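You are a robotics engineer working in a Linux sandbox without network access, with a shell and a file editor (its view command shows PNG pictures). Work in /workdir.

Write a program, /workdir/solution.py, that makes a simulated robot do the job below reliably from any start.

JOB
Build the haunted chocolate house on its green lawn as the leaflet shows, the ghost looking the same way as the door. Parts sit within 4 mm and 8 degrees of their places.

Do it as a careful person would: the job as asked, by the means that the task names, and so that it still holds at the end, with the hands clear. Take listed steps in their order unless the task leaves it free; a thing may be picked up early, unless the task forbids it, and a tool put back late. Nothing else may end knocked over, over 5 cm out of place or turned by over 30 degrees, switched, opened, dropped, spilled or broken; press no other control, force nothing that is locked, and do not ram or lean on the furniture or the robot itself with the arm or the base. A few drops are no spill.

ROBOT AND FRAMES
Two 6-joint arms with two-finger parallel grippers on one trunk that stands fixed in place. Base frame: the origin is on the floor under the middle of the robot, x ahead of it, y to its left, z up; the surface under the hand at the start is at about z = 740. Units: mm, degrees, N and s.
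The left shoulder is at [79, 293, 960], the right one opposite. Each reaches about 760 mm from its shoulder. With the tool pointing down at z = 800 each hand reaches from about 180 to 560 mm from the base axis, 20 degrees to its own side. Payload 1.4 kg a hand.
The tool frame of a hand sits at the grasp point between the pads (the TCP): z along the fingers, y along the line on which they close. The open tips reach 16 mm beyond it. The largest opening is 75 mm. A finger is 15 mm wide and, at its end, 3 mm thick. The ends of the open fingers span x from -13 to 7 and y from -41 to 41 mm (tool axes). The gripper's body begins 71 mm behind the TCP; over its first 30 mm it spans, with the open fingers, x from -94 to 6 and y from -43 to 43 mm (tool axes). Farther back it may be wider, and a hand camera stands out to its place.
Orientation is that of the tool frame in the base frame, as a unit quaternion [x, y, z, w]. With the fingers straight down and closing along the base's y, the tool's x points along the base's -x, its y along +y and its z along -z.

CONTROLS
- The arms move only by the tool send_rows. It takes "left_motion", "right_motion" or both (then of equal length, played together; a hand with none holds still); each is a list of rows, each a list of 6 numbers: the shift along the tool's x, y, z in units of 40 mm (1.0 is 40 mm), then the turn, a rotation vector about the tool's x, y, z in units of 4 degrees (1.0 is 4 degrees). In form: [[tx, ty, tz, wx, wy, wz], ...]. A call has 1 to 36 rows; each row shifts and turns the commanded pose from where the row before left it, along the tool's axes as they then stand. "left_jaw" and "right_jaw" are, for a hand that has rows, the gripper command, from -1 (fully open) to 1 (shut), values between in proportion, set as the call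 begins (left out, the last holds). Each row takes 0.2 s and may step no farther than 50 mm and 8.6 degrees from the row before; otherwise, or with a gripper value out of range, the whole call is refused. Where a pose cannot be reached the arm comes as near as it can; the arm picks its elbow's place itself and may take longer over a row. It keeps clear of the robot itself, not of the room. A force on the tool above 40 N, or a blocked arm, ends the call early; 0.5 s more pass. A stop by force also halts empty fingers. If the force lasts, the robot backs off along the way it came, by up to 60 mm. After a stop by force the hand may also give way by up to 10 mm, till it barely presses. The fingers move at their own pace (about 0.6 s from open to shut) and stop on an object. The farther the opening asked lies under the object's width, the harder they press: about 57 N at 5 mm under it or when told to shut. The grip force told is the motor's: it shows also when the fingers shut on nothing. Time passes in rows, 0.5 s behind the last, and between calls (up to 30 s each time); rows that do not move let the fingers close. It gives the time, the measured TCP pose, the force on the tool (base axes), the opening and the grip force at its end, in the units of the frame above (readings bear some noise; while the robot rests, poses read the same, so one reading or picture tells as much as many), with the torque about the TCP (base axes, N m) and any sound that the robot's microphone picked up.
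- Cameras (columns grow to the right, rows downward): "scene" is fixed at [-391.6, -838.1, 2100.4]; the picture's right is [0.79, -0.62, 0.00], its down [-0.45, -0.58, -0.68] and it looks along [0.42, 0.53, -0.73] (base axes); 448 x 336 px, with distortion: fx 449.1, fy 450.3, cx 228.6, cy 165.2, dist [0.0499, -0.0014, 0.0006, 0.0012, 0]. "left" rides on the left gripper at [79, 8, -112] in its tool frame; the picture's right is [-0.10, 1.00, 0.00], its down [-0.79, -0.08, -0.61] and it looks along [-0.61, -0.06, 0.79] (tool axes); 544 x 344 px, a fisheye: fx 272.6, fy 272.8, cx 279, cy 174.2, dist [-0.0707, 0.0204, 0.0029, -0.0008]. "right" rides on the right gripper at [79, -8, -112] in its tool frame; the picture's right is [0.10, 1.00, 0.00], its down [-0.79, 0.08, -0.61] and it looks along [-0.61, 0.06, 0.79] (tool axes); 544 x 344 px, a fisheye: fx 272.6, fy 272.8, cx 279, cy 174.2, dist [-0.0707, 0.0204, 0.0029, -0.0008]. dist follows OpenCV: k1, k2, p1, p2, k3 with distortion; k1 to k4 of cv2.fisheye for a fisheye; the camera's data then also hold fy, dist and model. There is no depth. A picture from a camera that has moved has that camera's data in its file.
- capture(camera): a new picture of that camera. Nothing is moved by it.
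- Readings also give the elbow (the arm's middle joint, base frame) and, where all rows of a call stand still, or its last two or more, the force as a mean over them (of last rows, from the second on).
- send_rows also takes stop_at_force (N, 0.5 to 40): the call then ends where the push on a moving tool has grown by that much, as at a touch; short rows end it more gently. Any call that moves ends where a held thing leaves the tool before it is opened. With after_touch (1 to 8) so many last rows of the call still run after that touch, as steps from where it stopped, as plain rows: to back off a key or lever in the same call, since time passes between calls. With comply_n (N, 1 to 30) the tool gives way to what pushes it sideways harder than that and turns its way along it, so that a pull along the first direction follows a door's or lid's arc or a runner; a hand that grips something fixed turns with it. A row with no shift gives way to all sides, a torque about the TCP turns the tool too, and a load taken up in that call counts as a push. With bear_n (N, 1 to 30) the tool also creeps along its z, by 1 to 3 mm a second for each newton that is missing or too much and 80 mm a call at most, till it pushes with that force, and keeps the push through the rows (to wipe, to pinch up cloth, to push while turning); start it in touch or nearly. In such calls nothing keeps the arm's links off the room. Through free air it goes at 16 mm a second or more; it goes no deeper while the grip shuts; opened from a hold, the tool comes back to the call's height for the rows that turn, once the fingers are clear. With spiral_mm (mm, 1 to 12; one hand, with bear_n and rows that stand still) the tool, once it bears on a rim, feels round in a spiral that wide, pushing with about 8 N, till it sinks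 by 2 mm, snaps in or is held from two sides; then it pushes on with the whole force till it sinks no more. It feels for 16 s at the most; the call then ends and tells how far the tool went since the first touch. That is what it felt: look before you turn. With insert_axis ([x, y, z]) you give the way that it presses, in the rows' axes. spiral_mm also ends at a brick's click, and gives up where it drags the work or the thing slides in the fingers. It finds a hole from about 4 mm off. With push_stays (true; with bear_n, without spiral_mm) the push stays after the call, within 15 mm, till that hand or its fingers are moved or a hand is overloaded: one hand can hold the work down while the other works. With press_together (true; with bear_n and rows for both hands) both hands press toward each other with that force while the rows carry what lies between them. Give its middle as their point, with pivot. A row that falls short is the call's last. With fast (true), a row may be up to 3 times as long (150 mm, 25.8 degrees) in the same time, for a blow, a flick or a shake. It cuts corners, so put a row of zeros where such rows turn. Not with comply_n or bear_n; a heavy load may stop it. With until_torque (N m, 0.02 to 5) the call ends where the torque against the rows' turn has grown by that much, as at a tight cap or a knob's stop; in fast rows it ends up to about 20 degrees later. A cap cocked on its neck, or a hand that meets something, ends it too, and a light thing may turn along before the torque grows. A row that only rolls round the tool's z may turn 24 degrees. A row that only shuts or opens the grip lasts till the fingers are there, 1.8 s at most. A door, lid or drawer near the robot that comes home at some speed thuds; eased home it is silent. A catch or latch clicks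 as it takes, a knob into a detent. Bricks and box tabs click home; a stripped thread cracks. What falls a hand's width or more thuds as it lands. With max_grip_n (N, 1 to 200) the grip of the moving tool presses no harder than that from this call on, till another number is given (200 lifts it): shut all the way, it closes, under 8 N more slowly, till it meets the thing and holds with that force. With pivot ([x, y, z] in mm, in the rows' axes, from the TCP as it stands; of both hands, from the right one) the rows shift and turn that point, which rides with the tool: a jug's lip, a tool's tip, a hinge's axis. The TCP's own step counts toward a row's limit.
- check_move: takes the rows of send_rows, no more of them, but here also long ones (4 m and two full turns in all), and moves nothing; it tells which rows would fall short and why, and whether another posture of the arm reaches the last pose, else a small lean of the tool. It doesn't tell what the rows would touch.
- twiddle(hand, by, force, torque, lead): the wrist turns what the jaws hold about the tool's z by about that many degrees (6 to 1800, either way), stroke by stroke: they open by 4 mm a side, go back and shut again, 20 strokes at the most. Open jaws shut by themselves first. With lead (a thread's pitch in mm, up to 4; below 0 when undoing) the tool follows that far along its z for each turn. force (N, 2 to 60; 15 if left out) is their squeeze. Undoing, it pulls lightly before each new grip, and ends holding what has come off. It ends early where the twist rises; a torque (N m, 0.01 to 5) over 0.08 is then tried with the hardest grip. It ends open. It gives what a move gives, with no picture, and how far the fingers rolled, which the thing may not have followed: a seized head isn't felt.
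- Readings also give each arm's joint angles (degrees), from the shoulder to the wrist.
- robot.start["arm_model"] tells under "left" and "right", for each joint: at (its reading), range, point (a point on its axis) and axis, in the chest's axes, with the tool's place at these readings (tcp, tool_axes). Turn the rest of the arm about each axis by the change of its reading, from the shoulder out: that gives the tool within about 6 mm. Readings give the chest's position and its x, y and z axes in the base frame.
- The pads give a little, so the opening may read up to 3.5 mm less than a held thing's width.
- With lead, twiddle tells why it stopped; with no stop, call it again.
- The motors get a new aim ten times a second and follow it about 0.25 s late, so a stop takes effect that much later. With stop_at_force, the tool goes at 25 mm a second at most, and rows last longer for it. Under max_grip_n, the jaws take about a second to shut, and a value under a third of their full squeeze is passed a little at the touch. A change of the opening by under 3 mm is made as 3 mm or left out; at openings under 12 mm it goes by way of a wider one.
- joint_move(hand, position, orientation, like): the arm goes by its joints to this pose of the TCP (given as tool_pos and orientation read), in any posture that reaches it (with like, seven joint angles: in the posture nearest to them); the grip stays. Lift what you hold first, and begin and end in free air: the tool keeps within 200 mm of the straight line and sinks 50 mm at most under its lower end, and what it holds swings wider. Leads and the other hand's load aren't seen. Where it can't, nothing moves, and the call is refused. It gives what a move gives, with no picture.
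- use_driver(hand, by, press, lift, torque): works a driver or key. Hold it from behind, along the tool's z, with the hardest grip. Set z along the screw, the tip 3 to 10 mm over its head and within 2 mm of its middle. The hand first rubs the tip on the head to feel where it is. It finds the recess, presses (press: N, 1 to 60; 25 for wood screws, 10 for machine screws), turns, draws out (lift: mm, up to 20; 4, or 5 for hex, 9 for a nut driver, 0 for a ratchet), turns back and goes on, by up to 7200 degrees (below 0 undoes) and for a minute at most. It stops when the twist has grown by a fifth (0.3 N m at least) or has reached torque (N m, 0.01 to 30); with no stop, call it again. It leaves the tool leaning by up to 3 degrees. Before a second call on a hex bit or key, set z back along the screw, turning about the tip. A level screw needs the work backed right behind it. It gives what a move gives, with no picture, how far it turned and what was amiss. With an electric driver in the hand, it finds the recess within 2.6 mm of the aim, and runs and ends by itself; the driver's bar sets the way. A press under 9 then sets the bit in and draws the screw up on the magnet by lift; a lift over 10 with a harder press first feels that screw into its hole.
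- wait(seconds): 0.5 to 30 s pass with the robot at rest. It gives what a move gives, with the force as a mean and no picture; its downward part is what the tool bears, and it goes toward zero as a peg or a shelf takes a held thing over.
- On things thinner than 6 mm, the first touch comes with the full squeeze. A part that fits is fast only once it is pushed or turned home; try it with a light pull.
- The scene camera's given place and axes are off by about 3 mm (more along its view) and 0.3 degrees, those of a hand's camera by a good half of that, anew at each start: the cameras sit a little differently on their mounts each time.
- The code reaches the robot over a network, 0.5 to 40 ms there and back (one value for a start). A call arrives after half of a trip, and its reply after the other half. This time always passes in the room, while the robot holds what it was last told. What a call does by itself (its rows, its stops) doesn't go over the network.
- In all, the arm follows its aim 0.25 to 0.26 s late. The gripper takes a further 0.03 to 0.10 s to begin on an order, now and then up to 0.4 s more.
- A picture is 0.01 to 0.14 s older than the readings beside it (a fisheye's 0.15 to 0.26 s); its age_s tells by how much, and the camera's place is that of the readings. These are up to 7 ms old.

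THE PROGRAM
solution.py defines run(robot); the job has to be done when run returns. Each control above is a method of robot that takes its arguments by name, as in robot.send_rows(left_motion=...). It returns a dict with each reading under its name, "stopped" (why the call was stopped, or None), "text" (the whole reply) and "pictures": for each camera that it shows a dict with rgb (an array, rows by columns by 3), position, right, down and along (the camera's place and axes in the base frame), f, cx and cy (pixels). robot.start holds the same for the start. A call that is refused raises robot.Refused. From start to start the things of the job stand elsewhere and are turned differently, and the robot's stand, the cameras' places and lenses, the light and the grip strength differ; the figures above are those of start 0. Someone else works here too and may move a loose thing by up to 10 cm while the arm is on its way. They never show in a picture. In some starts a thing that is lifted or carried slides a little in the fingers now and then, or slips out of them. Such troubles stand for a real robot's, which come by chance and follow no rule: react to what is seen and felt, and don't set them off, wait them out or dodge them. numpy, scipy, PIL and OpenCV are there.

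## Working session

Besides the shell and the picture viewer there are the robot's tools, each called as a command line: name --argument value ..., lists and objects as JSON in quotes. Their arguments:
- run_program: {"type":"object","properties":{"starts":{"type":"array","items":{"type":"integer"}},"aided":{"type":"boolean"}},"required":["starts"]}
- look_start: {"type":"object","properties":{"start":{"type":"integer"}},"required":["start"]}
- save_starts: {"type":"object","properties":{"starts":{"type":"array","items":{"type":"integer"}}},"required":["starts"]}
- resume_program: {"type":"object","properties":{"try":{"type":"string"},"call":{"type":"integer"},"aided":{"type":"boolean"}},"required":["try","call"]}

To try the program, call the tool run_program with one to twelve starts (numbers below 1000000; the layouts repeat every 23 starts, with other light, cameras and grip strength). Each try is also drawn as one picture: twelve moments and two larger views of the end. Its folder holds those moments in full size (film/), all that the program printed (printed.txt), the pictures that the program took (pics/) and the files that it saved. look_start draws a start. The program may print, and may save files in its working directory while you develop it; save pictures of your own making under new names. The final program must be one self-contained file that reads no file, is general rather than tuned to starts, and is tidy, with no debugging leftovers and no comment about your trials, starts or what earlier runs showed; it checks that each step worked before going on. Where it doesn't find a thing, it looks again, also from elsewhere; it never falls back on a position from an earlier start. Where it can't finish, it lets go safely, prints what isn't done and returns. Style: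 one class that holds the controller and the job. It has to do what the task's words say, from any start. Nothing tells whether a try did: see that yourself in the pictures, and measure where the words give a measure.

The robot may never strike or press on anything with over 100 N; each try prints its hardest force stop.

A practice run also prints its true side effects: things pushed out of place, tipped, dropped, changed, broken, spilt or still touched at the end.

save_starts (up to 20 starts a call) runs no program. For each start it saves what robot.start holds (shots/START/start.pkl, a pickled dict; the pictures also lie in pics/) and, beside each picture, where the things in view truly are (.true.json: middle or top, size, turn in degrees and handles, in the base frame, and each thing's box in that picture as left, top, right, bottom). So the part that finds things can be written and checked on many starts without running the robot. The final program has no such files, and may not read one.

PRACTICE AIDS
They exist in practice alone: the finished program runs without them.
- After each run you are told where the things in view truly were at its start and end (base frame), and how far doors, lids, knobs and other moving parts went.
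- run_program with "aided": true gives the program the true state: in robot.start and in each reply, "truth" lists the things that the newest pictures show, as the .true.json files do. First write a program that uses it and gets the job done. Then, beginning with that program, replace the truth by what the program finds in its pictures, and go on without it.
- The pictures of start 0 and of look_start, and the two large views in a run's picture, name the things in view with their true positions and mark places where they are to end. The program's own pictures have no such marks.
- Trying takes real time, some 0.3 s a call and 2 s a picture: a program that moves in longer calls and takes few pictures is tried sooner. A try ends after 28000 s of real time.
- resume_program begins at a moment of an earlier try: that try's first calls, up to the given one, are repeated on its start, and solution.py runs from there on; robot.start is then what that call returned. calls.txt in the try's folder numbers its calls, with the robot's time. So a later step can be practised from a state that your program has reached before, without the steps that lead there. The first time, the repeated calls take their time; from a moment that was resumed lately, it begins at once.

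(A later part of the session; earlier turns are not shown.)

```bash
cd /workdir && cat > a.py <<'E'
from ed import F
F('p4').sub("""            if thing.jams > 1:  # begins to right the part early, which takes up the wrist's play
                self.slide(arm, ends(end, [(-8, 0, 12, steep)])[0] @ np.linalg.inv(thing.pose @ end), 0.4)
""","""            if thing.rightings >= 2:  # righting it a little before the dip takes up the wrist's play
                self.slide(arm, ends(end, [(-7, 0, 9, steep)])[0] @ np.linalg.inv(thing.pose @ end), 0.4)
""").sub("""                thing.jams += 1
""","").sub("""            if height < -2:
""","""            if height < -2:
                thing.rightings += 1
""")
F('p2').sub("jams=0,","rightings=0,")
F('dev').sub("jams=0,","rightings=0,")
E
python3 a.py; ls runs/031_start80 | grep -E "ck4[0-2].*"; cat > /tmp/xres.py <<'E'
def main(b):
    b.resume("/workdir/runs/031_start80/ck425_advance.pkl")
    b.until=5
    b.inspect(b.parts[:4])
    for p in b.parts[:4]: b.tell_seat('now',p)
    b.build()
E
./build.sh dev /tmp/xres.py;  awk -F'[][ ]+' '$2>=421 && $2<=425' runs/031_start80/log.txt | cut -c1-170
```

```text
ck400_look.pkl
ck401_look.pkl
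ck404_look.pkl
ck405_look.pkl
ck408_look.pkl
ck409_look.pkl
ck412_look.pkl
ck413_look.pkl
ck416_look.pkl
ck417_look.pkl
ck420_look.pkl
ck421_look.pkl
ck425_advance.pkl
ck425_drag.pkl
ck429_look.pkl
[421 517.4]   look l lawn:92/201 side:76/84 side:56/52 door:56/104 moon:27/117 2.9s
[421 517.4]     in hand [ 0.7 -1.9  0.9  1.8 -3.6  2.9] to seat [ 0.5 -2.2  0.3 -0.4 -0.2 -1.2]
[422 519.1]   play l 2 gap 7.4 lag [ 1.4 -0.1  1.4] [0.2 0.  0.1] F [-5.4, 0.2, -0.1] 
[423 520.0]   play l 1 gap 32.5 lag [16.  -0.9  4.3] [-3.4  0.   0.6] F [-1.9, -0.2, -0.2] 
[424 522.0] STOP left [-0.7, -0.4, -0.5] [19.4, 39.0, 0.0, 70.5, 60.5, 81.2, -68.5] None
[425 523.3]   play l 4 gap 32.5 lag [17.2 -1.5  6.7] [-4.9 -0.2  0.7] F [-0.6, 0.7, -0.3] 
[425 523.3] DRAG block [468.4 426.8 -28.3] -> [ 548.4  406.8 -108.3] 9
[425 523.3] TAKE block left lean 0 [ -3.7 -24.   26.5] w 39 gap 44.0    cost 8.3
```

```bash
cd /workdir && python3 - <<'E'
import pickle,numpy as np
L={c[0]:c for c in pickle.load(open('runs/031_start80/calls.pkl','rb'))}
for n in (418,419,422,423,424,425):
    c=L[n]
    print(n,c[1],{k:(np.round(np.array(v)*[40,40,40,4,4,4],1).sum(0).round(1).tolist() if 'motion' in k else v) for k,v in c[2].items()})
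    r=c[3];print('   ',r['left_tool_pos'],r['left_joint angles'],r['stopped'],r['text'][:150].replace('\n',' | '))
E
grep -c "held back" runs/03[01]_*/log.txt | grep -v ":0"
```

```text
418 send_rows {'left_motion': [0.1, 2.7, 4.8, -0.2, 0.5, -0.8]}
    [485.7, 148.4, 830.3] [20.9, 44.5, 0.0, 76.0, 54.3, 79.7, -67.3] None t: 516.4 | left_tool_pos: [485.7, 148.4, 830.3] | left_orientation: [0.695, 0.712, -0.064, 0.077] | left_contact_force: [-5.1, 1.1, 8.8] | left_wrist_torque: 
419 wait {'seconds': 0.5}
    [485.7, 148.4, 830.3] [20.9, 44.5, 0.0, 76.0, 54.3, 79.7, -67.3] None t: 517.4 | left_tool_pos: [485.7, 148.4, 830.3] | left_orientation: [0.695, 0.712, -0.064, 0.077] | left_contact_force: [-5.3, 1.5, 8.4] | left_mean force: [-
422 send_rows {'left_motion': [-1.2, -0.7, -6.4, 0.6, -0.2, 1.0]}
    [487.1, 148.3, 831.7] [20.9, 44.8, 0.0, 75.1, 55.0, 79.7, -67.5] None t: 519.1 | left_tool_pos: [487.1, 148.3, 831.7] | left_orientation: [0.696, 0.711, -0.065, 0.076] | left_contact_force: [-5.4, 0.2, -0.1] | left_wrist_torque:
423 send_rows {'left_motion': [0.0, 0.0, 0.0, 0.0, 0.0, 0.0], 'left_jaw': 0.1466666666666666}
    [501.9, 147.5, 833.6] [20.8, 44.7, 0.0, 75.1, 51.8, 81.1, -67.4] None t: 520.0 | left_tool_pos: [501.9, 147.5, 833.6] | left_orientation: [0.696, 0.71, -0.042, 0.098] | left_contact_force: [-1.9, -0.2, -0.2] | left_mean force: [
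424 send_rows {'left_motion': [1.2, -0.4, -64.8, 0.0, 0.0, 0.0]}
    [501.8, 159.9, 896.5] [19.4, 39.0, 0.0, 70.5, 60.5, 81.2, -68.5] None t: 522.0 | left_tool_pos: [501.8, 159.9, 896.5] | left_orientation: [0.694, 0.711, -0.034, 0.111] | left_contact_force: [-0.7, -0.4, -0.5] | left_wrist_torque
425 send_rows {'left_motion': [-3.6, 18.0, -1.3, -5.2, -0.4, 0.6]}
    [519.5, 158.3, 901.7] [19.5, 38.1, 0.0, 71.5, 55.6, 82.8, -68.4] None t: 523.3 | left_tool_pos: [519.5, 158.3, 901.7] | left_orientation: [0.693, 0.707, -0.004, 0.142] | left_contact_force: [-0.6, 0.7, -0.3] | left_wrist_torque:
runs/031_start80/log.txt:2
```

```bash
cd /workdir && awk -F'[][ ]+' '$2>=340 && $2<=422' runs/031_start80/log.txt | grep -E "play l|Trouble|STOP|INSERT" | cut -c1-120; grep -n "Trouble" runs/031_start80/log.txt
```

```text
[343 442.5]   play l 13 gap 7.4 lag [-0.   0.2  2.4] [-0.2  0.2 -0.1] F [-5.7, 0.0, 2.6] 
[347 445.1]   play l 1 gap 7.4 lag [0.1 0.4 0.4] [-0.1 -0.1 -0.1] F [-4.8, -0.9, 0.2] 
[348 446.6]   play l 5 gap 7.4 lag [ 1.6  0.2 -0.8] [-0.3  0.2  0.1] F [-1.2, -1.3, 0.1] 
[352 450.3] STOP left [1.7, -0.7, -1.2] [24.4, 32.7, 0.0, 81.8, 55.2, 86.2, -64.7] None
[353 451.6]   play l 4 gap 7.4 lag [16.2 -0.7  3.8] [-5.1  0.2  0. ] F [0.4, -1.0, -0.9] 
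[354 453.2]   play l 5 gap 7.4 lag [ 0.8 -0.6 -1.2] [ 0.  -0.   0.2] F [0.4, -0.6, -0.8] 
[356 459.9]   play l 7 gap 7.4 lag [1.6 1.3 1.4] [-0.7  0.3  0.2] F [-0.4, -0.4, -1.3] 
[360 465.7] INSERT door gable
[361 468.4]   play l 7 gap 7.4 lag [-3.5  0.8  0.2] [ 0.7  0.4 -0.3] F [-1.8, -0.5, -1.2] 
[365 471.3]   play l 2 gap 7.4 lag [-2.8  0.3 -0.5] [0.8 0.2 0. ] F [-1.9, -0.6, -0.2] 
[369 474.0]   play l 2 gap 7.4 lag [-2.5  0.4 -0.3] [ 0.8  0.1 -0.2] F [-2.7, 0.2, -0.4] 
[373 476.9]   play l 2 gap 7.4 lag [-2.8  0.5 -0.9] [ 0.5 -0.3 -0.1] F [-2.3, 0.2, -0.4] 
[377 479.6]   play l 2 gap 7.4 lag [-2.7  0.4 -0.2] [ 0.4  0.  -0. ] F [-3.0, 0.2, -0.3] 
[381 484.5]   play l 13 gap 7.4 lag [-2.8  0.1  2.6] [ 0.7  0.1 -0.1] F [-1.5, -1.7, 6.8] 
[385 487.3]   play l 2 gap 7.4 lag [ 0.1 -0.2  0.4] [-0.1  0.1  0. ] F [-4.3, 0.7, -1.2] 
[386 488.8]   play l 5 gap 7.4 lag [ 1.3 -0.4 -1.6] [-0.2 -0.1  0.2] F [-1.4, 0.2, -0.9] 
[390 491.6]   play l 2 gap 7.4 lag [-2.3  0.5  1.5] [ 0.5 -0.2 -0.2] F [-2.2, -0.8, 0.0] 
[394 494.3]   play l 2 gap 7.4 lag [-2.5 -0.3  0.3] [ 0.4 -0.  -0.1] F [-2.3, -0.2, -0.3] 
[398 497.0]   play l 2 gap 7.4 lag [-1.9 -0.4  1. ] [ 0.7 -0.1 -0. ] F [-4.4, 0.1, -0.5] 
[402 499.7]   play l 2 gap 7.4 lag [-3.1  0.2 -1.9] [ 0.3  0.2 -0.2] F [-2.1, -0.7, -0.8] 
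[406 502.4]   play l 2 gap 7.4 lag [-1.8 -0.1  0.3] [ 0.4 -0.  -0.1] F [-5.0, 0.8, -0.5] 
[410 507.2]   play l 13 gap 7.4 lag [-0.2  0.7  0.8] [ 0.7 -0.1  0.1] F [-2.7, -0.3, -0.5] 
[414 512.2]   play l 13 gap 7.4 lag [ 0.8 -0.1  9.5] [ 0.3 -0.2  0.4] F [-3.9, -0.2, 13.1] 
[418 516.4]   play l 10 gap 7.4 lag [-0.8  0.   6.5] [ 0.7 -0.2  0.9] F [-5.1, 1.1, 8.8] 
[422 519.1]   play l 2 gap 7.4 lag [ 1.4 -0.1  1.4] [0.2 0.  0.1] F [-5.4, 0.2, -0.1] 
407:Trouble: the door gable did not go in
409:Trouble: the arm is held back
500:Trouble: the arm is held back
```

```bash
cd /workdir && cat > a.py <<'E'
from ed import F
F('p4').sub("""            self.loosen(thing, self.slack(thing))
        self.leave(arm)
        if base:
""","""            self.loosen(thing, self.slack(thing))
        self.attempt(self.leave, arm)
        if base:
""")
E
python3 a.py; ./build.sh dev /tmp/xres.py
```

```text
(no output)
```

resume_program --try "031_start80" --call 425 --aided true

```text
start 80: the program ran to its end; ended at 747 s after 163 calls; force stops 0; side effects: none; picture: runs/036_start80/film.png
truly, at the start (base frame, mm): chocolate lawn middle [541.0, 132.0, 748.0], turned 103.0 degrees; moon gable middle [659.0, 383.0, 807.0], turned -105.0 degrees; door gable middle [612.0, 396.0, 807.0], turned -105.0 degrees; purple roof middle [607.0, -231.0, 786.0], turned -100.0 degrees; side wall middle [566.0, 409.0, 780.0], turned -105.0 degrees; side wall middle [520.0, 422.0, 780.0], turned -105.0 degrees; round tower middle [500.0, -408.0, 799.0], turned 11.0 degrees; purple spire middle [472.0, -150.0, 772.0], turned 139.0 degrees; tombstone middle [481.0, 461.0, 770.0], turned -105.0 degrees; tombstone middle [466.0, 407.0, 770.0], turned -105.0 degrees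; chocolate ghost middle [407.0, -258.0, 769.0], turned -157.0 degrees; chocolate pumpkin middle [398.0, -74.0, 763.0], turned -116.0 degrees; slotted block middle [566.0, 409.0, 749.0], turned -105.0 degrees
truly, at the end (base frame, mm): chocolate lawn middle [493.0, 107.0, 748.0], turned -98.0 degrees; moon gable middle [559.0, 123.0, 805.0], turned -98.0 degrees; door gable middle [477.0, 135.0, 805.0], turned -98.0 degrees; purple roof middle [519.0, 129.0, 852.0], turned -98.0 degrees; side wall middle [510.0, 78.0, 778.0], turned 171.0 degrees; side wall middle [525.0, 179.0, 778.0], turned 172.0 degrees; round tower middle [500.0, -408.0, 799.0], turned 11.0 degrees; purple spire middle [472.0, -150.0, 772.0], turned 139.0 degrees; tombstone middle [487.0, 469.0, 770.0], turned -106.0 degrees; tombstone middle [471.0, 415.0, 770.0], turned -106.0 degrees; chocolate ghost middle [407.0, -258.0, 769.0], turned -157.0 degrees; chocolate pumpkin middle [398.0, -74.0, 763.0], turned -116.0 degrees; slotted block middle [571.0, 414.0, 749.0], turned -106.0 degrees; leaflet middle [924.0, 19.0, 873.0], turned -93.0 degrees
real 373 s, cpu 22 s, sim 747 s, left 6
```

```bash
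cd /workdir; grep -vE "  play|  look|in hand" runs/036_start80/log.txt | cut -c1-150 | head -60
```

```text
[438 544.6]   inspected side:100/13 side:93/14 moon:82/67 door:90/104
[438 544.6] now side wall [-0.3  0.2 -0.4  0.   0.1  0.2] True
[438 544.6] now side wall [-0.5 -0.3 -0.3  0.1 -0.2  0.5] True
[438 544.6] now moon gable [ 0.5 -1.8 -0.1 -8.9  0.2  0.3] False
[438 544.6] now door gable [ 0.1  0.3  0.5  0.5 -0.3 -0. ] True
[450 558.4]   inspected moon:82/66
[450 558.4] DRAG lawn [498.  122.1 -88.6] -> [ 498.    82.1 -108.6] 3
[450 558.4] TAKE lawn left lean -8 [ 84.2 -72.7  25.3] w 24.6 gap 38.6    cost 7.3
[467 582.1] DRAGGED True [491.  100.2 739.9   0.1  -0.  -98.6] False
[467 582.1] PLACED moon gable [ 0.4 -1.8 -0.1 -8.9  0.2  0.3] False
[467 582.1]    truth moon gable [-24.   70.3  65. ] 0.0 [746.0, 864.0]
[479 598.2]   inspected moon:95/65
[479 598.2] TAKE moon gable right lean -72 [ 0.  0. 88.] w 8 gap 32.0    cost 15.4
[493 625.9]   watch from 279 side 0.67 up 0.50 8.6s
[496 626.9] INSERT moon gable
[521 655.9]   inspected side:94/31 side:97/32 door:80/20 moon:98/49
[521 655.9] PLACED moon gable [-0.4 -0.4 -0.4 -0.5  0.1 -0.4] True
[521 655.9]    truth moon gable [-25.   63.1  65. ] 0.0 [746.0, 864.0]
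[521 655.9] DRAG block [469.5 424.7 -28.2] -> [ 549.5  404.7 -108.2] 9
[521 655.9] TAKE block left lean 0 [ -3.7 -24.   26.5] w 39 gap 44.0    cost 8.6
[538 684.0] DRAGGED True [528.9 406.3 740.   -0.    0.  -97.2] False
[538 684.0] DRAG block [528.9 406.3 -97.2] -> [ 568.9  406.3 -107.2] 3
[538 684.0] TAKE block left lean -16 [  4.5 -24.   27.9] w 39 gap 44.0    cost 7.9
[554 704.6] DRAGGED True [ 568.3  409.3  740.     0.     0.  -106.6] False
[554 704.6] TAKE roof right lean -48 [ 0.  0. 86.] w 26.5 gap 50.5    cost 10.3
[568 731.9]   watch from 439 side 0.92 up 0.38 4.7s
[571 732.9] SET DOWN roof
[588 746.6]   inspected roof:80/83
[588 746.6] PLACED roof [ 0.4 -0.2 -0.1  0.1  0.2  0.2] True
[588 746.6]    truth purple roof [-25.4  22.7 112. ] 0.0 [806.0, 898.0]
```

```bash
cd /workdir && grep -l Traceback runs/02[6-9]_*/log.txt runs/03[0-2]_*/log.txt; for f in p1 p2 p3 p4; do awk -v f=$f 'length>120{print f":"NR":"$0}' src/$f.py; done
```

```text
runs/027_start44/log.txt
p1:335:    covers = np.maximum.reduceat((points + 0.3 * normals) @ shape.planes[:, :3].T + shape.planes[:, 3], shape.firsts, 1) < 0
p1:479:    return [(Record(**dict(vars(shape), walls=[planes - np.float32([0, 0, 0, margin]) for planes in shape.walls])), pose)
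p2:72:PUSHERS = (turn(Z, np.arange(0, 360, 30))[:, None] @ turn(Y, [-45, -22, 0, 22, 45]) @ DOWN @ shift(z=-16)).reshape(-1, 4, 4)
p2:78:WIGGLE = np.array([(0, 2, 0, 0, 0, 1), (-2, 0, 0, 0, -1, 0), (0, -2, 0, 0, 0, -1), (2, 0, 0, 0, 1, 0), (0, 1, 0, 0, 0, -1),
p2:205:                               support=0.0, shown=0, missed=False, dropped=None, origin=None, attempts=0, misses=0, halts=0, rightings=0,
p2:229:            rates[:, frame.span] = np.transpose([adjoint(joint)[:, 3 + axis] for joint, axis in zip(joints, JOINT_AXES)])
p2:321:        screens = [(gripper(round(arm.gap)), self.place(arm.tool)), (ROBOT_TRUNK, np.eye(4)), *self.body(other, other.joints)]
p2:341:                & np.isinf(self.cast(view, rays)[0]) & (values[:, 1] > 0.05) & (values[:, 2] < -0.25) & (values[:, 0] > 4.3))
p2:371:            points, pixels, normals, piece, crease = contour(thing.shape, pose, view.lens, spacing / (1 + 0.6 * self.in_hand(thing)))
p2:373:            inner = np.where((thing.kind == 'tower') & at_tower_windows(points), COLOUR['wood'], thing.shape.colours[piece])
p2:380:        line = Record(owner=owner, crease=crease, points=points, pixels=pixels, normals=normals, inner=inner, depth=depth)
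p2:383:        depth, colour, owner = (values.reshape(3, -1) for values in self.cast(view, to_rays(view.lens, probes.reshape(-1, 2))))
p2:416:        colour, normals = np.where(hollow, line.outer, line.inner), np.where(hollow[:, None], -line.normals, line.normals)
p2:497:        """Adds up, for every way that the ghost may look, how dark the places of its eyes and mouth are. Old views fade."""
p2:506:        above, centre, below = (sample(bright, to_pixels(view.lens, apply(pose, spots + [0, 0, z]))) for z in (5.5, 0, -5.5))
p2:525:        """Spots on the table at which an upright thing's colours show in these views, the best first, and their spacing.
p2:548:            total = sum(sample(clue.image, (to_pixels(clue.lens, apply(clue.camera, points)) - 1) / 3) for clue in clues)
p2:556:        return [shift(*spot) @ turn(Z, np.roll(yaws, -np.searchsorted(yaws, yaw))) @ centred for spot, yaw in best[:5]], stride
p2:646:        grid = table_grid(((self.edge, WORK_AREA[0][1]), WORK_AREA[1]), 8)[:, None] + np.outer([8, 25, 50, 90], [0, 0, 1])
p2:649:            news = sum(clue.odds[colour] * (clue.colour != colour) for colour in set(surface(thing.kind)[2])) * clue.framed
p3:39:        for by_colour, slid, sunk in ((True, False, 0), (False, False, 0), (True, True, 0), (True, True, 12), (True, True, 24)):
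p3:108:        grid = np.stack(np.meshgrid(np.arange(near, far, 4.0), np.arange(right, left, 4.0), TABLE + np.array([3, 16])), -1)
p3:173:        """For either end of a part's foot, the room left to the hand and its joints while that end dips into the hole."""
p3:237:                    plans.append(Record(arm=arm, thing=thing, grasp=grasps[k], gap=ends[1].gap, way=ends[1].empty, cost=cost))
p3:290:                links = [grown(self.body(arm, joints[k, 0])[:3], ARMS_APART) for arm, joints in ((giver, givings), (taker, takings))]
p3:293:                    plans.append(Record(arm=taker, thing=thing, grasp=grasp, gap=gap, posture=givings[k, 0], cost=totals[k]))
p3:300:        """The best plan to pinch a fallen part: for the other hand to take over, or else to set it down more upright."""
p3:304:            room = joint_room(self.joints_for(arm, np.array([shift(z=z) for z in (0, 2 * RISE)]) @ pose @ pinch.pose)).min()
p3:308:            start = sum(plan.arm is arm and plan.met for plan in plans) < 3 and self.berth(arm, thing, pose, pinch, False)
p3:312:                plans.append(Record(arm=arm, thing=thing, grasp=pinch, gap=start.gap, way=start.empty, cost=cost, met=bool(meeting)))
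p3:319:        tools[..., :3, 3] += apply(pose, part.shape.middle) * [1, 1, 0] - unit(push) * np.arange(12, 92, 4)[:, None, None]
p3:354:        """A rough cost of holding a thing at these poses, by pose, arm and grasp; grasps that come to the same are one."""
p3:368:        rooms = [hand_room(pose @ grasp.pose, grasp.width + 8, built) if grasp.cost < 5 else 0 for grasp in thing.grasps]
p3:373:        """How hard the steps left would be for each pose of the lawn, and each of the block while the gables are taken."""
p3:381:                taking = self.strain(thing, blocks @ thing.pose if racked and 'gable' in thing.kind else [self.place(thing)])
p3:435:                needed = np.minimum(*(min(room[end], FREE_AIR) - 3 + 0.12 * length(spots - spots[end]) for end in (0, -1)))
p4:139:                    parts = [other for other in parts if other is not part or part.support < 0.55 or not self.seated(part)]
p4:233:        """Offers the held part to the other hand, which takes it by a proper grasp. Returns False if they can't meet."""
p4:298:        self.travel(arm, self.joints_for(arm, shift(*berth.loaded) @ shift(z=RISE) @ self.place(base) @ seat @ grasp.pose))
p4:324:            """Goes through steps of the low end, then of the whole part from its seat. Returns the part's pose from there."""
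p4:365:        """Lowers the held thing onto the table or, the roof, to just over the gables: pressed, it would slide on them."""
p4:366:        for height, tolerance in ((RISE, 4), (4, (1.5, 0.8, 2.5)), (0.8, (1.5, 1.3, 1))) if base else ((RISE, 4), (4, 3)):
p4:413:        """How far a part may stand off its seat. A roof that creeps along its ridge is put right after the last step."""
p4:435:        """Sets a part down on the table where a hand can take it on to its place within a cost. Returns whether it did."""
p4:440:        ranks = there + (resting + self.strain(thing, goals[:1], self.grasp_costs(thing, goals[0]))).reshape(len(stands), 2, -1).min(2).T
p4:470:        """Slides a tray along as much of a path as one hand can, by the web between two holes. Returns whether it did."""
p4:471:        for count in sorted({int(np.ceil(share * len(path))) for share in (1, 0.8, 0.6, 0.45, 0.3)} - {1}, reverse=True):
p4:484:                        self.slide(arm, shift(*tools[-1, :3, :3] @ -lag[:3] * [1, 1, 0]) @ tools[-1], 0.3, pressing=True)
p4:497:            apart = [distances([(self.block.shape, block)], apply(lawns, rim(self.lawn.shape) + [0, 0, 9])).min(1) for block in blocks]
p4:498:            return (self.effort(lawns, blocks) + [0, DRAG_COST, DRAG_COST + 0.5] + HOPELESS * (np.transpose(apart) < [0, 12, 12])).min(1)
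p4:509:        return self.drag(self.block, self.drag_path(self.block, lambda blocks: self.effort([self.lawn.pose], blocks)[0]))
```

```bash
cd /workdir && grep -A12 Traceback runs/027_start44/log.txt | cut -c1-160 | tail -14; cp -r src old/src_c18; cat > a.py <<'E'
from ed import F
F('p1').sub("""    covers = np.maximum.reduceat((points + 0.3 * normals) @ shape.planes[:, :3].T + shape.planes[:, 3], shape.firsts, 1) < 0
""","""    heights = (points + 0.3 * normals) @ shape.planes[:, :3].T + shape.planes[:, 3]
    covers = np.maximum.reduceat(heights, shape.firsts, 1) < 0
""").sub("""    return [(Record(**dict(vars(shape), walls=[planes - np.float32([0, 0, 0, margin]) for planes in shape.walls])), pose)
""","""    outward = np.float32([0, 0, 0, margin])
    return [(Record(**dict(vars(shape), walls=[planes - outward for planes in shape.walls])), pose)
""")
F('p2').sub("""PUSHERS = (turn(Z, np.arange(0, 360, 30))[:, None] @ turn(Y, [-45, -22, 0, 22, 45]) @ DOWN @ shift(z=-16)).reshape(-1, 4, 4)
""","""PUSHERS = np.vstack(turn(Z, np.arange(0, 360, 30))[:, None] @ turn(Y, [-45, -22, 0, 22, 45]) @ DOWN @ shift(z=-16))
""").sub("""(2, 0, 0, 0, 1, 0), (0, 1, 0, 0, 0, -1),
                   (-1, 0, 0, 0, 1, 0), (0, -1, 0, 0, 0, 1), (1, 0, 0, 0, -1, 0), (0, 0, 0, 0, 0, 0)])
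""","""(2, 0, 0, 0, 1, 0),
                   (0, 1, 0, 0, 0, -1), (-1, 0, 0, 0, 1, 0), (0, -1, 0, 0, 0, 1), (1, 0, 0, 0, -1, 0),
                   (0, 0, 0, 0, 0, 0)])
""").cut("""        thing = self.add_frame(parent, pose, covariance, kind=kind,""","""        self.things.append(thing)""","""        thing = self.add_frame(
            parent, pose, covariance, kind=kind, number=len(self.things), shape=MODELS[kind], grasps=list_grasps(kind),
            base=None, spot=None,  # where a part belongs
            support=0.0, shown=0, missed=False,  # the share met of the points shown in the last picture
            origin=None, dropped=None, doubt=1.0,  # where a hand took it from, lost it, and how unsure its hold is
            attempts=0, misses=0, halts=0, rightings=0,  # how often its step, a grasp, an approach, its hole was tried
            face=np.zeros(len(FACINGS)))
""").sub("""            rates[:, frame.span] = np.transpose([adjoint(joint)[:, 3 + axis] for joint, axis in zip(joints, JOINT_AXES)])
            rates[:, frame.span] *= joint_signs(arm.hand)
""","""            swings = [adjoint(joint)[:, 3 + axis] for joint, axis in zip(joints, JOINT_AXES)]
            rates[:, frame.span] = np.transpose(swings) * joint_signs(arm.hand)
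""").sub("""self.place(arm.tool)), (ROBOT_TRUNK, np.eye(4)), *self.body(other, other.joints)]
""","""self.place(arm.tool)), (ROBOT_TRUNK, np.eye(4)),
                   *self.body(other, other.joints)]
""").sub("""        bare = ((spots[:, 0] > self.edge + 10) & (spots[:, 0] < 720) & (np.abs(spots[:, 1]) < 600) & (rays[:, 2] > 0.55)
                & np.isinf(self.cast(view, rays)[0]) & (values[:, 1] > 0.05) & (values[:, 2] < -0.25) & (values[:, 0] > 4.3))
""","""        bare = (spots[:, 0] > self.edge + 10) & (spots[:, 0] < 720) & (np.abs(spots[:, 1]) < 600) & (rays[:, 2] > 0.55)
        bare &= np.isinf(self.cast(view, rays)[0])
        bare &= (values[:, 0] > 4.3) & (values[:, 1] > 0.05) & (values[:, 2] < -0.25)
""").sub("""            pose = between(camera, self.place(thing))
            points, pixels, normals, piece, crease = contour(thing.shape, pose, view.lens, spacing / (1 + 0.6 * self.in_hand(thing)))
""","""            pose, density = between(camera, self.place(thing)), 1 + 0.6 * self.in_hand(thing)
            points, pixels, normals, piece, crease = contour(thing.shape, pose, view.lens, spacing / density)
""").sub("""            inner = np.where((thing.kind == 'tower') & at_tower_windows(points), COLOUR['wood'], thing.shape.colours[piece])
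""","""            unsure = (thing.kind == 'tower') & at_tower_windows(points)
            inner = np.where(unsure, COLOUR['wood'], thing.shape.colours[piece])
""").sub("""        line = Record(owner=owner, crease=crease, points=points, pixels=pixels, normals=normals, inner=inner, depth=depth)
        line = self.select(line, framed)
""","""        line = self.select(Record(owner=owner, crease=crease, points=points, pixels=pixels, normals=normals,
                                  inner=inner, depth=depth), framed)
""").sub("""        depth, colour, owner = (values.reshape(3, -1) for values in self.cast(view, to_rays(view.lens, probes.reshape(-1, 2))))
""","""        rays = to_rays(view.lens, probes.reshape(-1, 2))
        depth, colour, owner = (values.reshape(3, -1) for values in self.cast(view, rays))
""").sub("""        colour, normals = np.where(hollow, line.outer, line.inner), np.where(hollow[:, None], -line.normals, line.normals)
""","""        colour = np.where(hollow, line.outer, line.inner)
        normals = np.where(hollow[:, None], -line.normals, line.normals)
""").sub('''"""Adds up, for every way that the ghost may look, how dark the places of its eyes and mouth are. Old views fade."""''',
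'''"""Adds up, for every way that the ghost may look, how dark its eyes and mouth show. Old views fade."""''').sub("""        above, centre, below = (sample(bright, to_pixels(view.lens, apply(pose, spots + [0, 0, z]))) for z in (5.5, 0, -5.5))
""","""        above, centre, below = (sample(bright, to_pixels(view.lens, apply(pose, spots + [0, 0, z])))
                                for z in (5.5, 0, -5.5))
""").sub('''"""Spots on the table at which an upright thing's colours show in these views, the best first, and their spacing.''',
'''"""Spots on the table where an upright thing's colours show in these views, the best first, and their spacing.''').sub("""            total = sum(sample(clue.image, (to_pixels(clue.lens, apply(clue.camera, points)) - 1) / 3) for clue in clues)
""","""            total = sum(sample(clue.image, (to_pixels(clue.lens, apply(clue.camera, points)) - 1) / 3)
                        for clue in clues)
""").sub("""        return [shift(*spot) @ turn(Z, np.roll(yaws, -np.searchsorted(yaws, yaw))) @ centred for spot, yaw in best[:5]], stride
""","""        return [shift(*spot) @ turn(Z, np.roll(yaws, -np.searchsorted(yaws, yaw))) @ centred
                for spot, yaw in best[:5]], stride
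""").sub("""        grid = table_grid(((self.edge, WORK_AREA[0][1]), WORK_AREA[1]), 8)[:, None] + np.outer([8, 25, 50, 90], [0, 0, 1])
        glow, found = 0, []
""","""        area = (self.edge, WORK_AREA[0][1]), WORK_AREA[1]
        grid = table_grid(area, 8)[:, None] + np.outer([8, 25, 50, 90], [0, 0, 1])
        glow, found = 0, []
""").sub("""            news = sum(clue.odds[colour] * (clue.colour != colour) for colour in set(surface(thing.kind)[2])) * clue.framed
            news = cv2.blur(news, (int(radius / 5),) * 2)
""","""            news = sum(clue.odds[colour] * (clue.colour != colour) for colour in set(surface(thing.kind)[2]))
            news = cv2.blur(news * clue.framed, (int(radius / 5),) * 2)
""")
F('p3').sub("""        for by_colour, slid, sunk in ((True, False, 0), (False, False, 0), (True, True, 0), (True, True, 12), (True, True, 24)):
""","""        for by_colour, slid, sunk in (True, False, 0), (False, False, 0), *((True, True, z) for z in (0, 12, 24)):
""").sub("""        grid = np.stack(np.meshgrid(np.arange(near, far, 4.0), np.arange(right, left, 4.0), TABLE + np.array([3, 16])), -1)
""","""        heights = TABLE + 3, TABLE + 16
        grid = np.stack(np.meshgrid(np.arange(near, far, 4.0), np.arange(right, left, 4.0), heights), -1)
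""").sub('''"""For either end of a part's foot, the room left to the hand and its joints while that end dips into the hole."""''',
'''"""For either end of a part's foot, the room left to the hand and its joints as that end dips into the hole."""''').sub("""                    plans.append(Record(arm=arm, thing=thing, grasp=grasps[k], gap=ends[1].gap, way=ends[1].empty, cost=cost))
""","""                    plans.append(Record(arm=arm, thing=thing, grasp=grasps[k], gap=ends[1].gap, way=ends[1].empty,
                                        cost=cost))
""").sub("""                links = [grown(self.body(arm, joints[k, 0])[:3], ARMS_APART) for arm, joints in ((giver, givings), (taker, takings))]
""","""                links = [grown(self.body(arm, joints[k, 0])[:3], ARMS_APART)
                         for arm, joints in ((giver, givings), (taker, takings))]
""").sub("""                    plans.append(Record(arm=taker, thing=thing, grasp=grasp, gap=gap, posture=givings[k, 0], cost=totals[k]))
""","""                    plans.append(Record(arm=taker, thing=thing, grasp=grasp, gap=gap, posture=givings[k, 0],
                                        cost=totals[k]))
""").sub('''"""The best plan to pinch a fallen part: for the other hand to take over, or else to set it down more upright."""''',
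'''"""The best plan to pinch a fallen part: for the other hand to take over, or to set it down more upright."""''').sub("""            room = joint_room(self.joints_for(arm, np.array([shift(z=z) for z in (0, 2 * RISE)]) @ pose @ pinch.pose)).min()
""","""            room = min(joint_room(self.joints_for(arm, shift(z=z) @ pose @ pinch.pose)) for z in (0, 2 * RISE))
""").sub("""            start = sum(plan.arm is arm and plan.met for plan in plans) < 3 and self.berth(arm, thing, pose, pinch, False)
""","""            wanted = sum(plan.arm is arm and plan.met for plan in plans) < 3
            start = wanted and self.berth(arm, thing, pose, pinch, False)
""").sub("""                plans.append(Record(arm=arm, thing=thing, grasp=pinch, gap=start.gap, way=start.empty, cost=cost, met=bool(meeting)))
""","""                plans.append(Record(arm=arm, thing=thing, grasp=pinch, gap=start.gap, way=start.empty, cost=cost,
                                    met=bool(meeting)))
""").sub("""        tools[..., :3, 3] += apply(pose, part.shape.middle) * [1, 1, 0] - unit(push) * np.arange(12, 92, 4)[:, None, None]
""","""        behind = -unit(push) * np.arange(12, 92, 4)[:, None, None]
        tools[..., :3, 3] += apply(pose, part.shape.middle) * [1, 1, 0] + behind
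""").sub('''"""A rough cost of holding a thing at these poses, by pose, arm and grasp; grasps that come to the same are one."""''',
'''"""A rough cost of holding a thing at these poses, by pose, arm and grasp; like grasps count as one."""''').sub("""        rooms = [hand_room(pose @ grasp.pose, grasp.width + 8, built) if grasp.cost < 5 else 0 for grasp in thing.grasps]
""","""        rooms = [hand_room(pose @ grasp.pose, grasp.width + 8, built) if grasp.cost < 5 else 0
                 for grasp in thing.grasps]
""").sub('''"""How hard the steps left would be for each pose of the lawn, and each of the block while the gables are taken."""''',
'''"""How hard the steps left would be for each pose of the lawn, and of the block while the gables are taken."""''').sub("""                taking = self.strain(thing, blocks @ thing.pose if racked and 'gable' in thing.kind else [self.place(thing)])
""","""                starts = blocks @ thing.pose if racked and 'gable' in thing.kind else [self.place(thing)]
                taking = self.strain(thing, starts)
""").sub("""                needed = np.minimum(*(min(room[end], FREE_AIR) - 3 + 0.12 * length(spots - spots[end]) for end in (0, -1)))
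""","""                needed = np.minimum(*(min(room[end], FREE_AIR) - 3 + 0.12 * length(spots - spots[end])
                                      for end in (0, -1)))
""")
F('p4').sub("""                    parts = [other for other in parts if other is not part or part.support < 0.55 or not self.seated(part)]
""","""                    if part.support >= 0.55 and self.seated(part):
                        parts = [other for other in parts if other is not part]
""").sub('''"""Offers the held part to the other hand, which takes it by a proper grasp. Returns False if they can't meet."""''',
'''"""Offers the held part to the other hand, which takes it by a proper grasp. Returns whether they can meet."""''').sub("""        self.travel(arm, self.joints_for(arm, shift(*berth.loaded) @ shift(z=RISE) @ self.place(base) @ seat @ grasp.pose))
        if base:
            self.watch(arm, self.place(base) @ seat, [berth.empty])
""","""        over = shift(*berth.loaded) @ shift(z=RISE) @ self.place(base) @ seat
        self.travel(arm, self.joints_for(arm, over @ grasp.pose))
        if base:
            self.watch(arm, self.place(base) @ seat, [berth.empty])
""").sub('''"""Goes through steps of the low end, then of the whole part from its seat. Returns the part's pose from there."""''',
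'''"""Goes through steps of the low end, then of the whole part from its seat. Returns its pose from there."""''').sub('''        """Lowers the held thing onto the table or, the roof, to just over the gables: pressed, it would slide on them."""
        for height, tolerance in ((RISE, 4), (4, (1.5, 0.8, 2.5)), (0.8, (1.5, 1.3, 1))) if base else ((RISE, 4), (4, 3)):
''','''        """Lowers the held thing onto the table, or the roof to just over the gables: pressed, it would slide."""
        stages = ((4, (1.5, 0.8, 2.5)), (0.8, (1.5, 1.3, 1))) if base else ((4, 3),)
        for height, tolerance in (RISE, 4), *stages:
''').sub('''"""How far a part may stand off its seat. A roof that creeps along its ridge is put right after the last step."""''',
'''"""How far a part may stand off its seat. A roof that creeps along its ridge is put right at the end."""''').sub('''"""Sets a part down on the table where a hand can take it on to its place within a cost. Returns whether it did."""''',
'''"""Sets a part down where a hand can take it on to its place within a cost. Returns whether it did."""''').sub("""        ranks = there + (resting + self.strain(thing, goals[:1], self.grasp_costs(thing, goals[0]))).reshape(len(stands), 2, -1).min(2).T
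""","""        placing = resting + self.strain(thing, goals[:1], self.grasp_costs(thing, goals[0]))
        ranks = there + placing.reshape(len(stands), 2, -1).min(2).T
""").sub('''"""Slides a tray along as much of a path as one hand can, by the web between two holes. Returns whether it did."""
        for count in sorted({int(np.ceil(share * len(path))) for share in (1, 0.8, 0.6, 0.45, 0.3)} - {1}, reverse=True):
''','''"""Slides a tray along as much of a path as one hand can. Returns whether it did."""
        counts = {int(np.ceil(share * len(path))) for share in (1, 0.8, 0.6, 0.45, 0.3)}
        for count in sorted(counts - {1}, reverse=True):
''').sub("""                        self.slide(arm, shift(*tools[-1, :3, :3] @ -lag[:3] * [1, 1, 0]) @ tools[-1], 0.3, pressing=True)
""","""                        beyond = shift(*tools[-1, :3, :3] @ -lag[:3] * [1, 1, 0]) @ tools[-1]
                        self.slide(arm, beyond, 0.3, pressing=True)
""").sub("""            apart = [distances([(self.block.shape, block)], apply(lawns, rim(self.lawn.shape) + [0, 0, 9])).min(1) for block in blocks]
            return (self.effort(lawns, blocks) + [0, DRAG_COST, DRAG_COST + 0.5] + HOPELESS * (np.transpose(apart) < [0, 12, 12])).min(1)
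""","""            rims = apply(lawns, rim(self.lawn.shape) + [0, 0, 9])
            apart = np.transpose([distances([(self.block.shape, block)], rims).min(1) for block in blocks])
            pulling = HOPELESS * (apart < [0, 12, 12]) + [0, DRAG_COST, DRAG_COST + 0.5]
            return (self.effort(lawns, blocks) + pulling).min(1)
""").sub("""        return self.drag(self.block, self.drag_path(self.block, lambda blocks: self.effort([self.lawn.pose], blocks)[0]))
""","""        path = self.drag_path(self.block, lambda blocks: self.effort([self.lawn.pose], blocks)[0])
        return self.drag(self.block, path)
""")
E
python3 a.py; for f in p1 p2 p3 p4; do awk -v f=$f 'length>120{print f":"NR":"$0}' src/$f.py; done
cat > build.sh <<'E'
#!/bin/bash
# ./build.sh [dev]
cd /workdir
if [ -n "$1" ]; then cat src/p1.py src/p2.py src/p3.py src/p4.py src/dev.py > solution.py
else cat src/p1.py src/p2.py src/p3.py src/p4.py | grep -v 'view.fits' > solution.py; fi
if [ -n "$2" ]; then cat $2 >> solution.py; fi
E
./build.sh; python3 -m pyflakes solution.py 2>&1 | head; python3 - <<'E'
import runpy,numpy as np
m=runpy.run_path('/workdir/solution.py');print(m['PUSHERS'].shape)
import re
s=open('/workdir/solution.py').read()
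for n in set(re.findall(r'def (\w+)',s))|set(re.findall(r'\b([A-Z][A-Z_]{2,})\b',s)):
    if len(re.findall(r'\b'+n+r'\b',s))<2: print('unused',n)
E
cat pts.sh
```

```text
--
Traceback (most recent call last):
  File "solution.py", line 2458, in logged
    try: action(*a)
         ~~~~~~^^^^
  File "solution.py", line 2282, in clear_hands
    self.park(arm)
    ~~~~~~~~~^^^^^
  File "solution.py", line 1706, in park
    self.travel(arm, PARKED, alone=False)
    ~~~~~~~~~~~^^^^^^^^^^^^^^^^^^^^^^^^^^
  File "solution.py", line 1691, in travel
    self.leave(arm)
    ~~~~~~~~~~^^^^^
python3.13: No module named pyflakes
(60, 4, 4)
unused INTER_LINEAR
unused BORDER_REPLICATE
unused __init__
#!/bin/bash
# noisy planning test, short output: pts.sh SEED
NOISE=$1 ./ptall.sh $(seq 0 22) 2>&1 | grep -v "Trouble: moved" | python3 -c "
import sys,re
for l in sys.stdin:
    if ' sim ' not in l: print(l.strip()[:200]);continue
    st=l.split()[1];late='DRAG lawn' in l.split('tomb')[0].split('spir')[-1] and 'spir' in l or 'DRAG lawn' in l[l.find('tomb'):]
    bad=[m for m in re.findall(r'\w+:\S+ c[\d.]+',l) if float(m.split('c')[-1])>11 or '-72' in m]
    takes=int(re.search(r'takes (\d+)',l)[1])
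    if late or bad or takes>15 or 'FAILED' in l: print(st,'LATE'*late,'FAILED'*('FAILED' in l),takes,*bad,'|',l.split('|')[-1].strip())
"
```

```bash
cd /workdir && export OMP_NUM_THREADS=1 OPENBLAS_NUM_THREADS=1; ./build.sh dev; cat ptall.sh; time (NOISE=3 ./ptall.sh 1 7 11 19 2>&1 | cut -c1-260)
```

```text
#!/bin/bash
export OMP_NUM_THREADS=1 OPENBLAS_NUM_THREADS=1
mkdir -p /tmp/pt; echo $@ | tr ' ' '\n' | xargs -P 2 -I{} sh -c 'timeout 250 python3 pt.py {} > /tmp/pt/{}.txt 2>&1 || echo {} TIMEOUT/ERR >> /tmp/pt/{}.txt'
for s in $@; do uniq -c /tmp/pt/$s.txt | tail -12 | cut -c6-; done
 1 Trouble: moved
 1 1 sim 540 s, 194 calls, 153 pics, cpu 20 DRAG lawn[-80.   0. -80.] lawn:l-40/17 c7.6 DRAG block[-100.   60.   50.] DRAG block[ 80. -60. -40.] MOVED tower[-41.  71.] spir:r+8/24 c9.4 tomb:l-56/24 c9.9 tomb:l+8/24 c8.4 pump:r+16/24 c8.6 takes 15 |
 1 7 sim 513 s, 190 calls, 152 pics, cpu 25 DRAG lawn[-80. -40.   0.] lawn:l-8/17 c6.2 roof:l-48/24 c8.5 spir:r-32/24 c10.2 tomb:l+16/24 c7.7 tomb:l-8/24 c11.7 takes 13 | tom>roo4
 1 Trouble: moved
 1 11 sim 567 s, 211 calls, 161 pics, cpu 23 DRAG lawn[-80.   0. 160.] lawn:l-32/5 c10.4 DRAG lawn[  0. -20.  10.] lawn:l-8/17 c6.6 DRAG block[-100.   20.  -50.] moon:l-56/24 c11.7 DRAG block[ 80. -20.  40.] roof:r-48/24 c10.2 spir:r-40/24 c9.8 tomb:l-56/24 c9
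 1 Trouble: moved
 1 19 sim 484 s, 183 calls, 149 pics, cpu 26 DRAG lawn[-20. -20.  10.] lawn:l-16/17 c6.6 DRAG lawn[ 0.  0. 10.] lawn:l-24/17 c6.7 MOVED block[-42.   0.] spir:l-32/24 c10.2 tomb:l+24/24 c7.7 tomb:l+8/24 c8.3 pump:l+8/24 c9.2 takes 14 | tom>tom5
real	0m52.482s
user	1m34.640s
sys	0m1.396s
```

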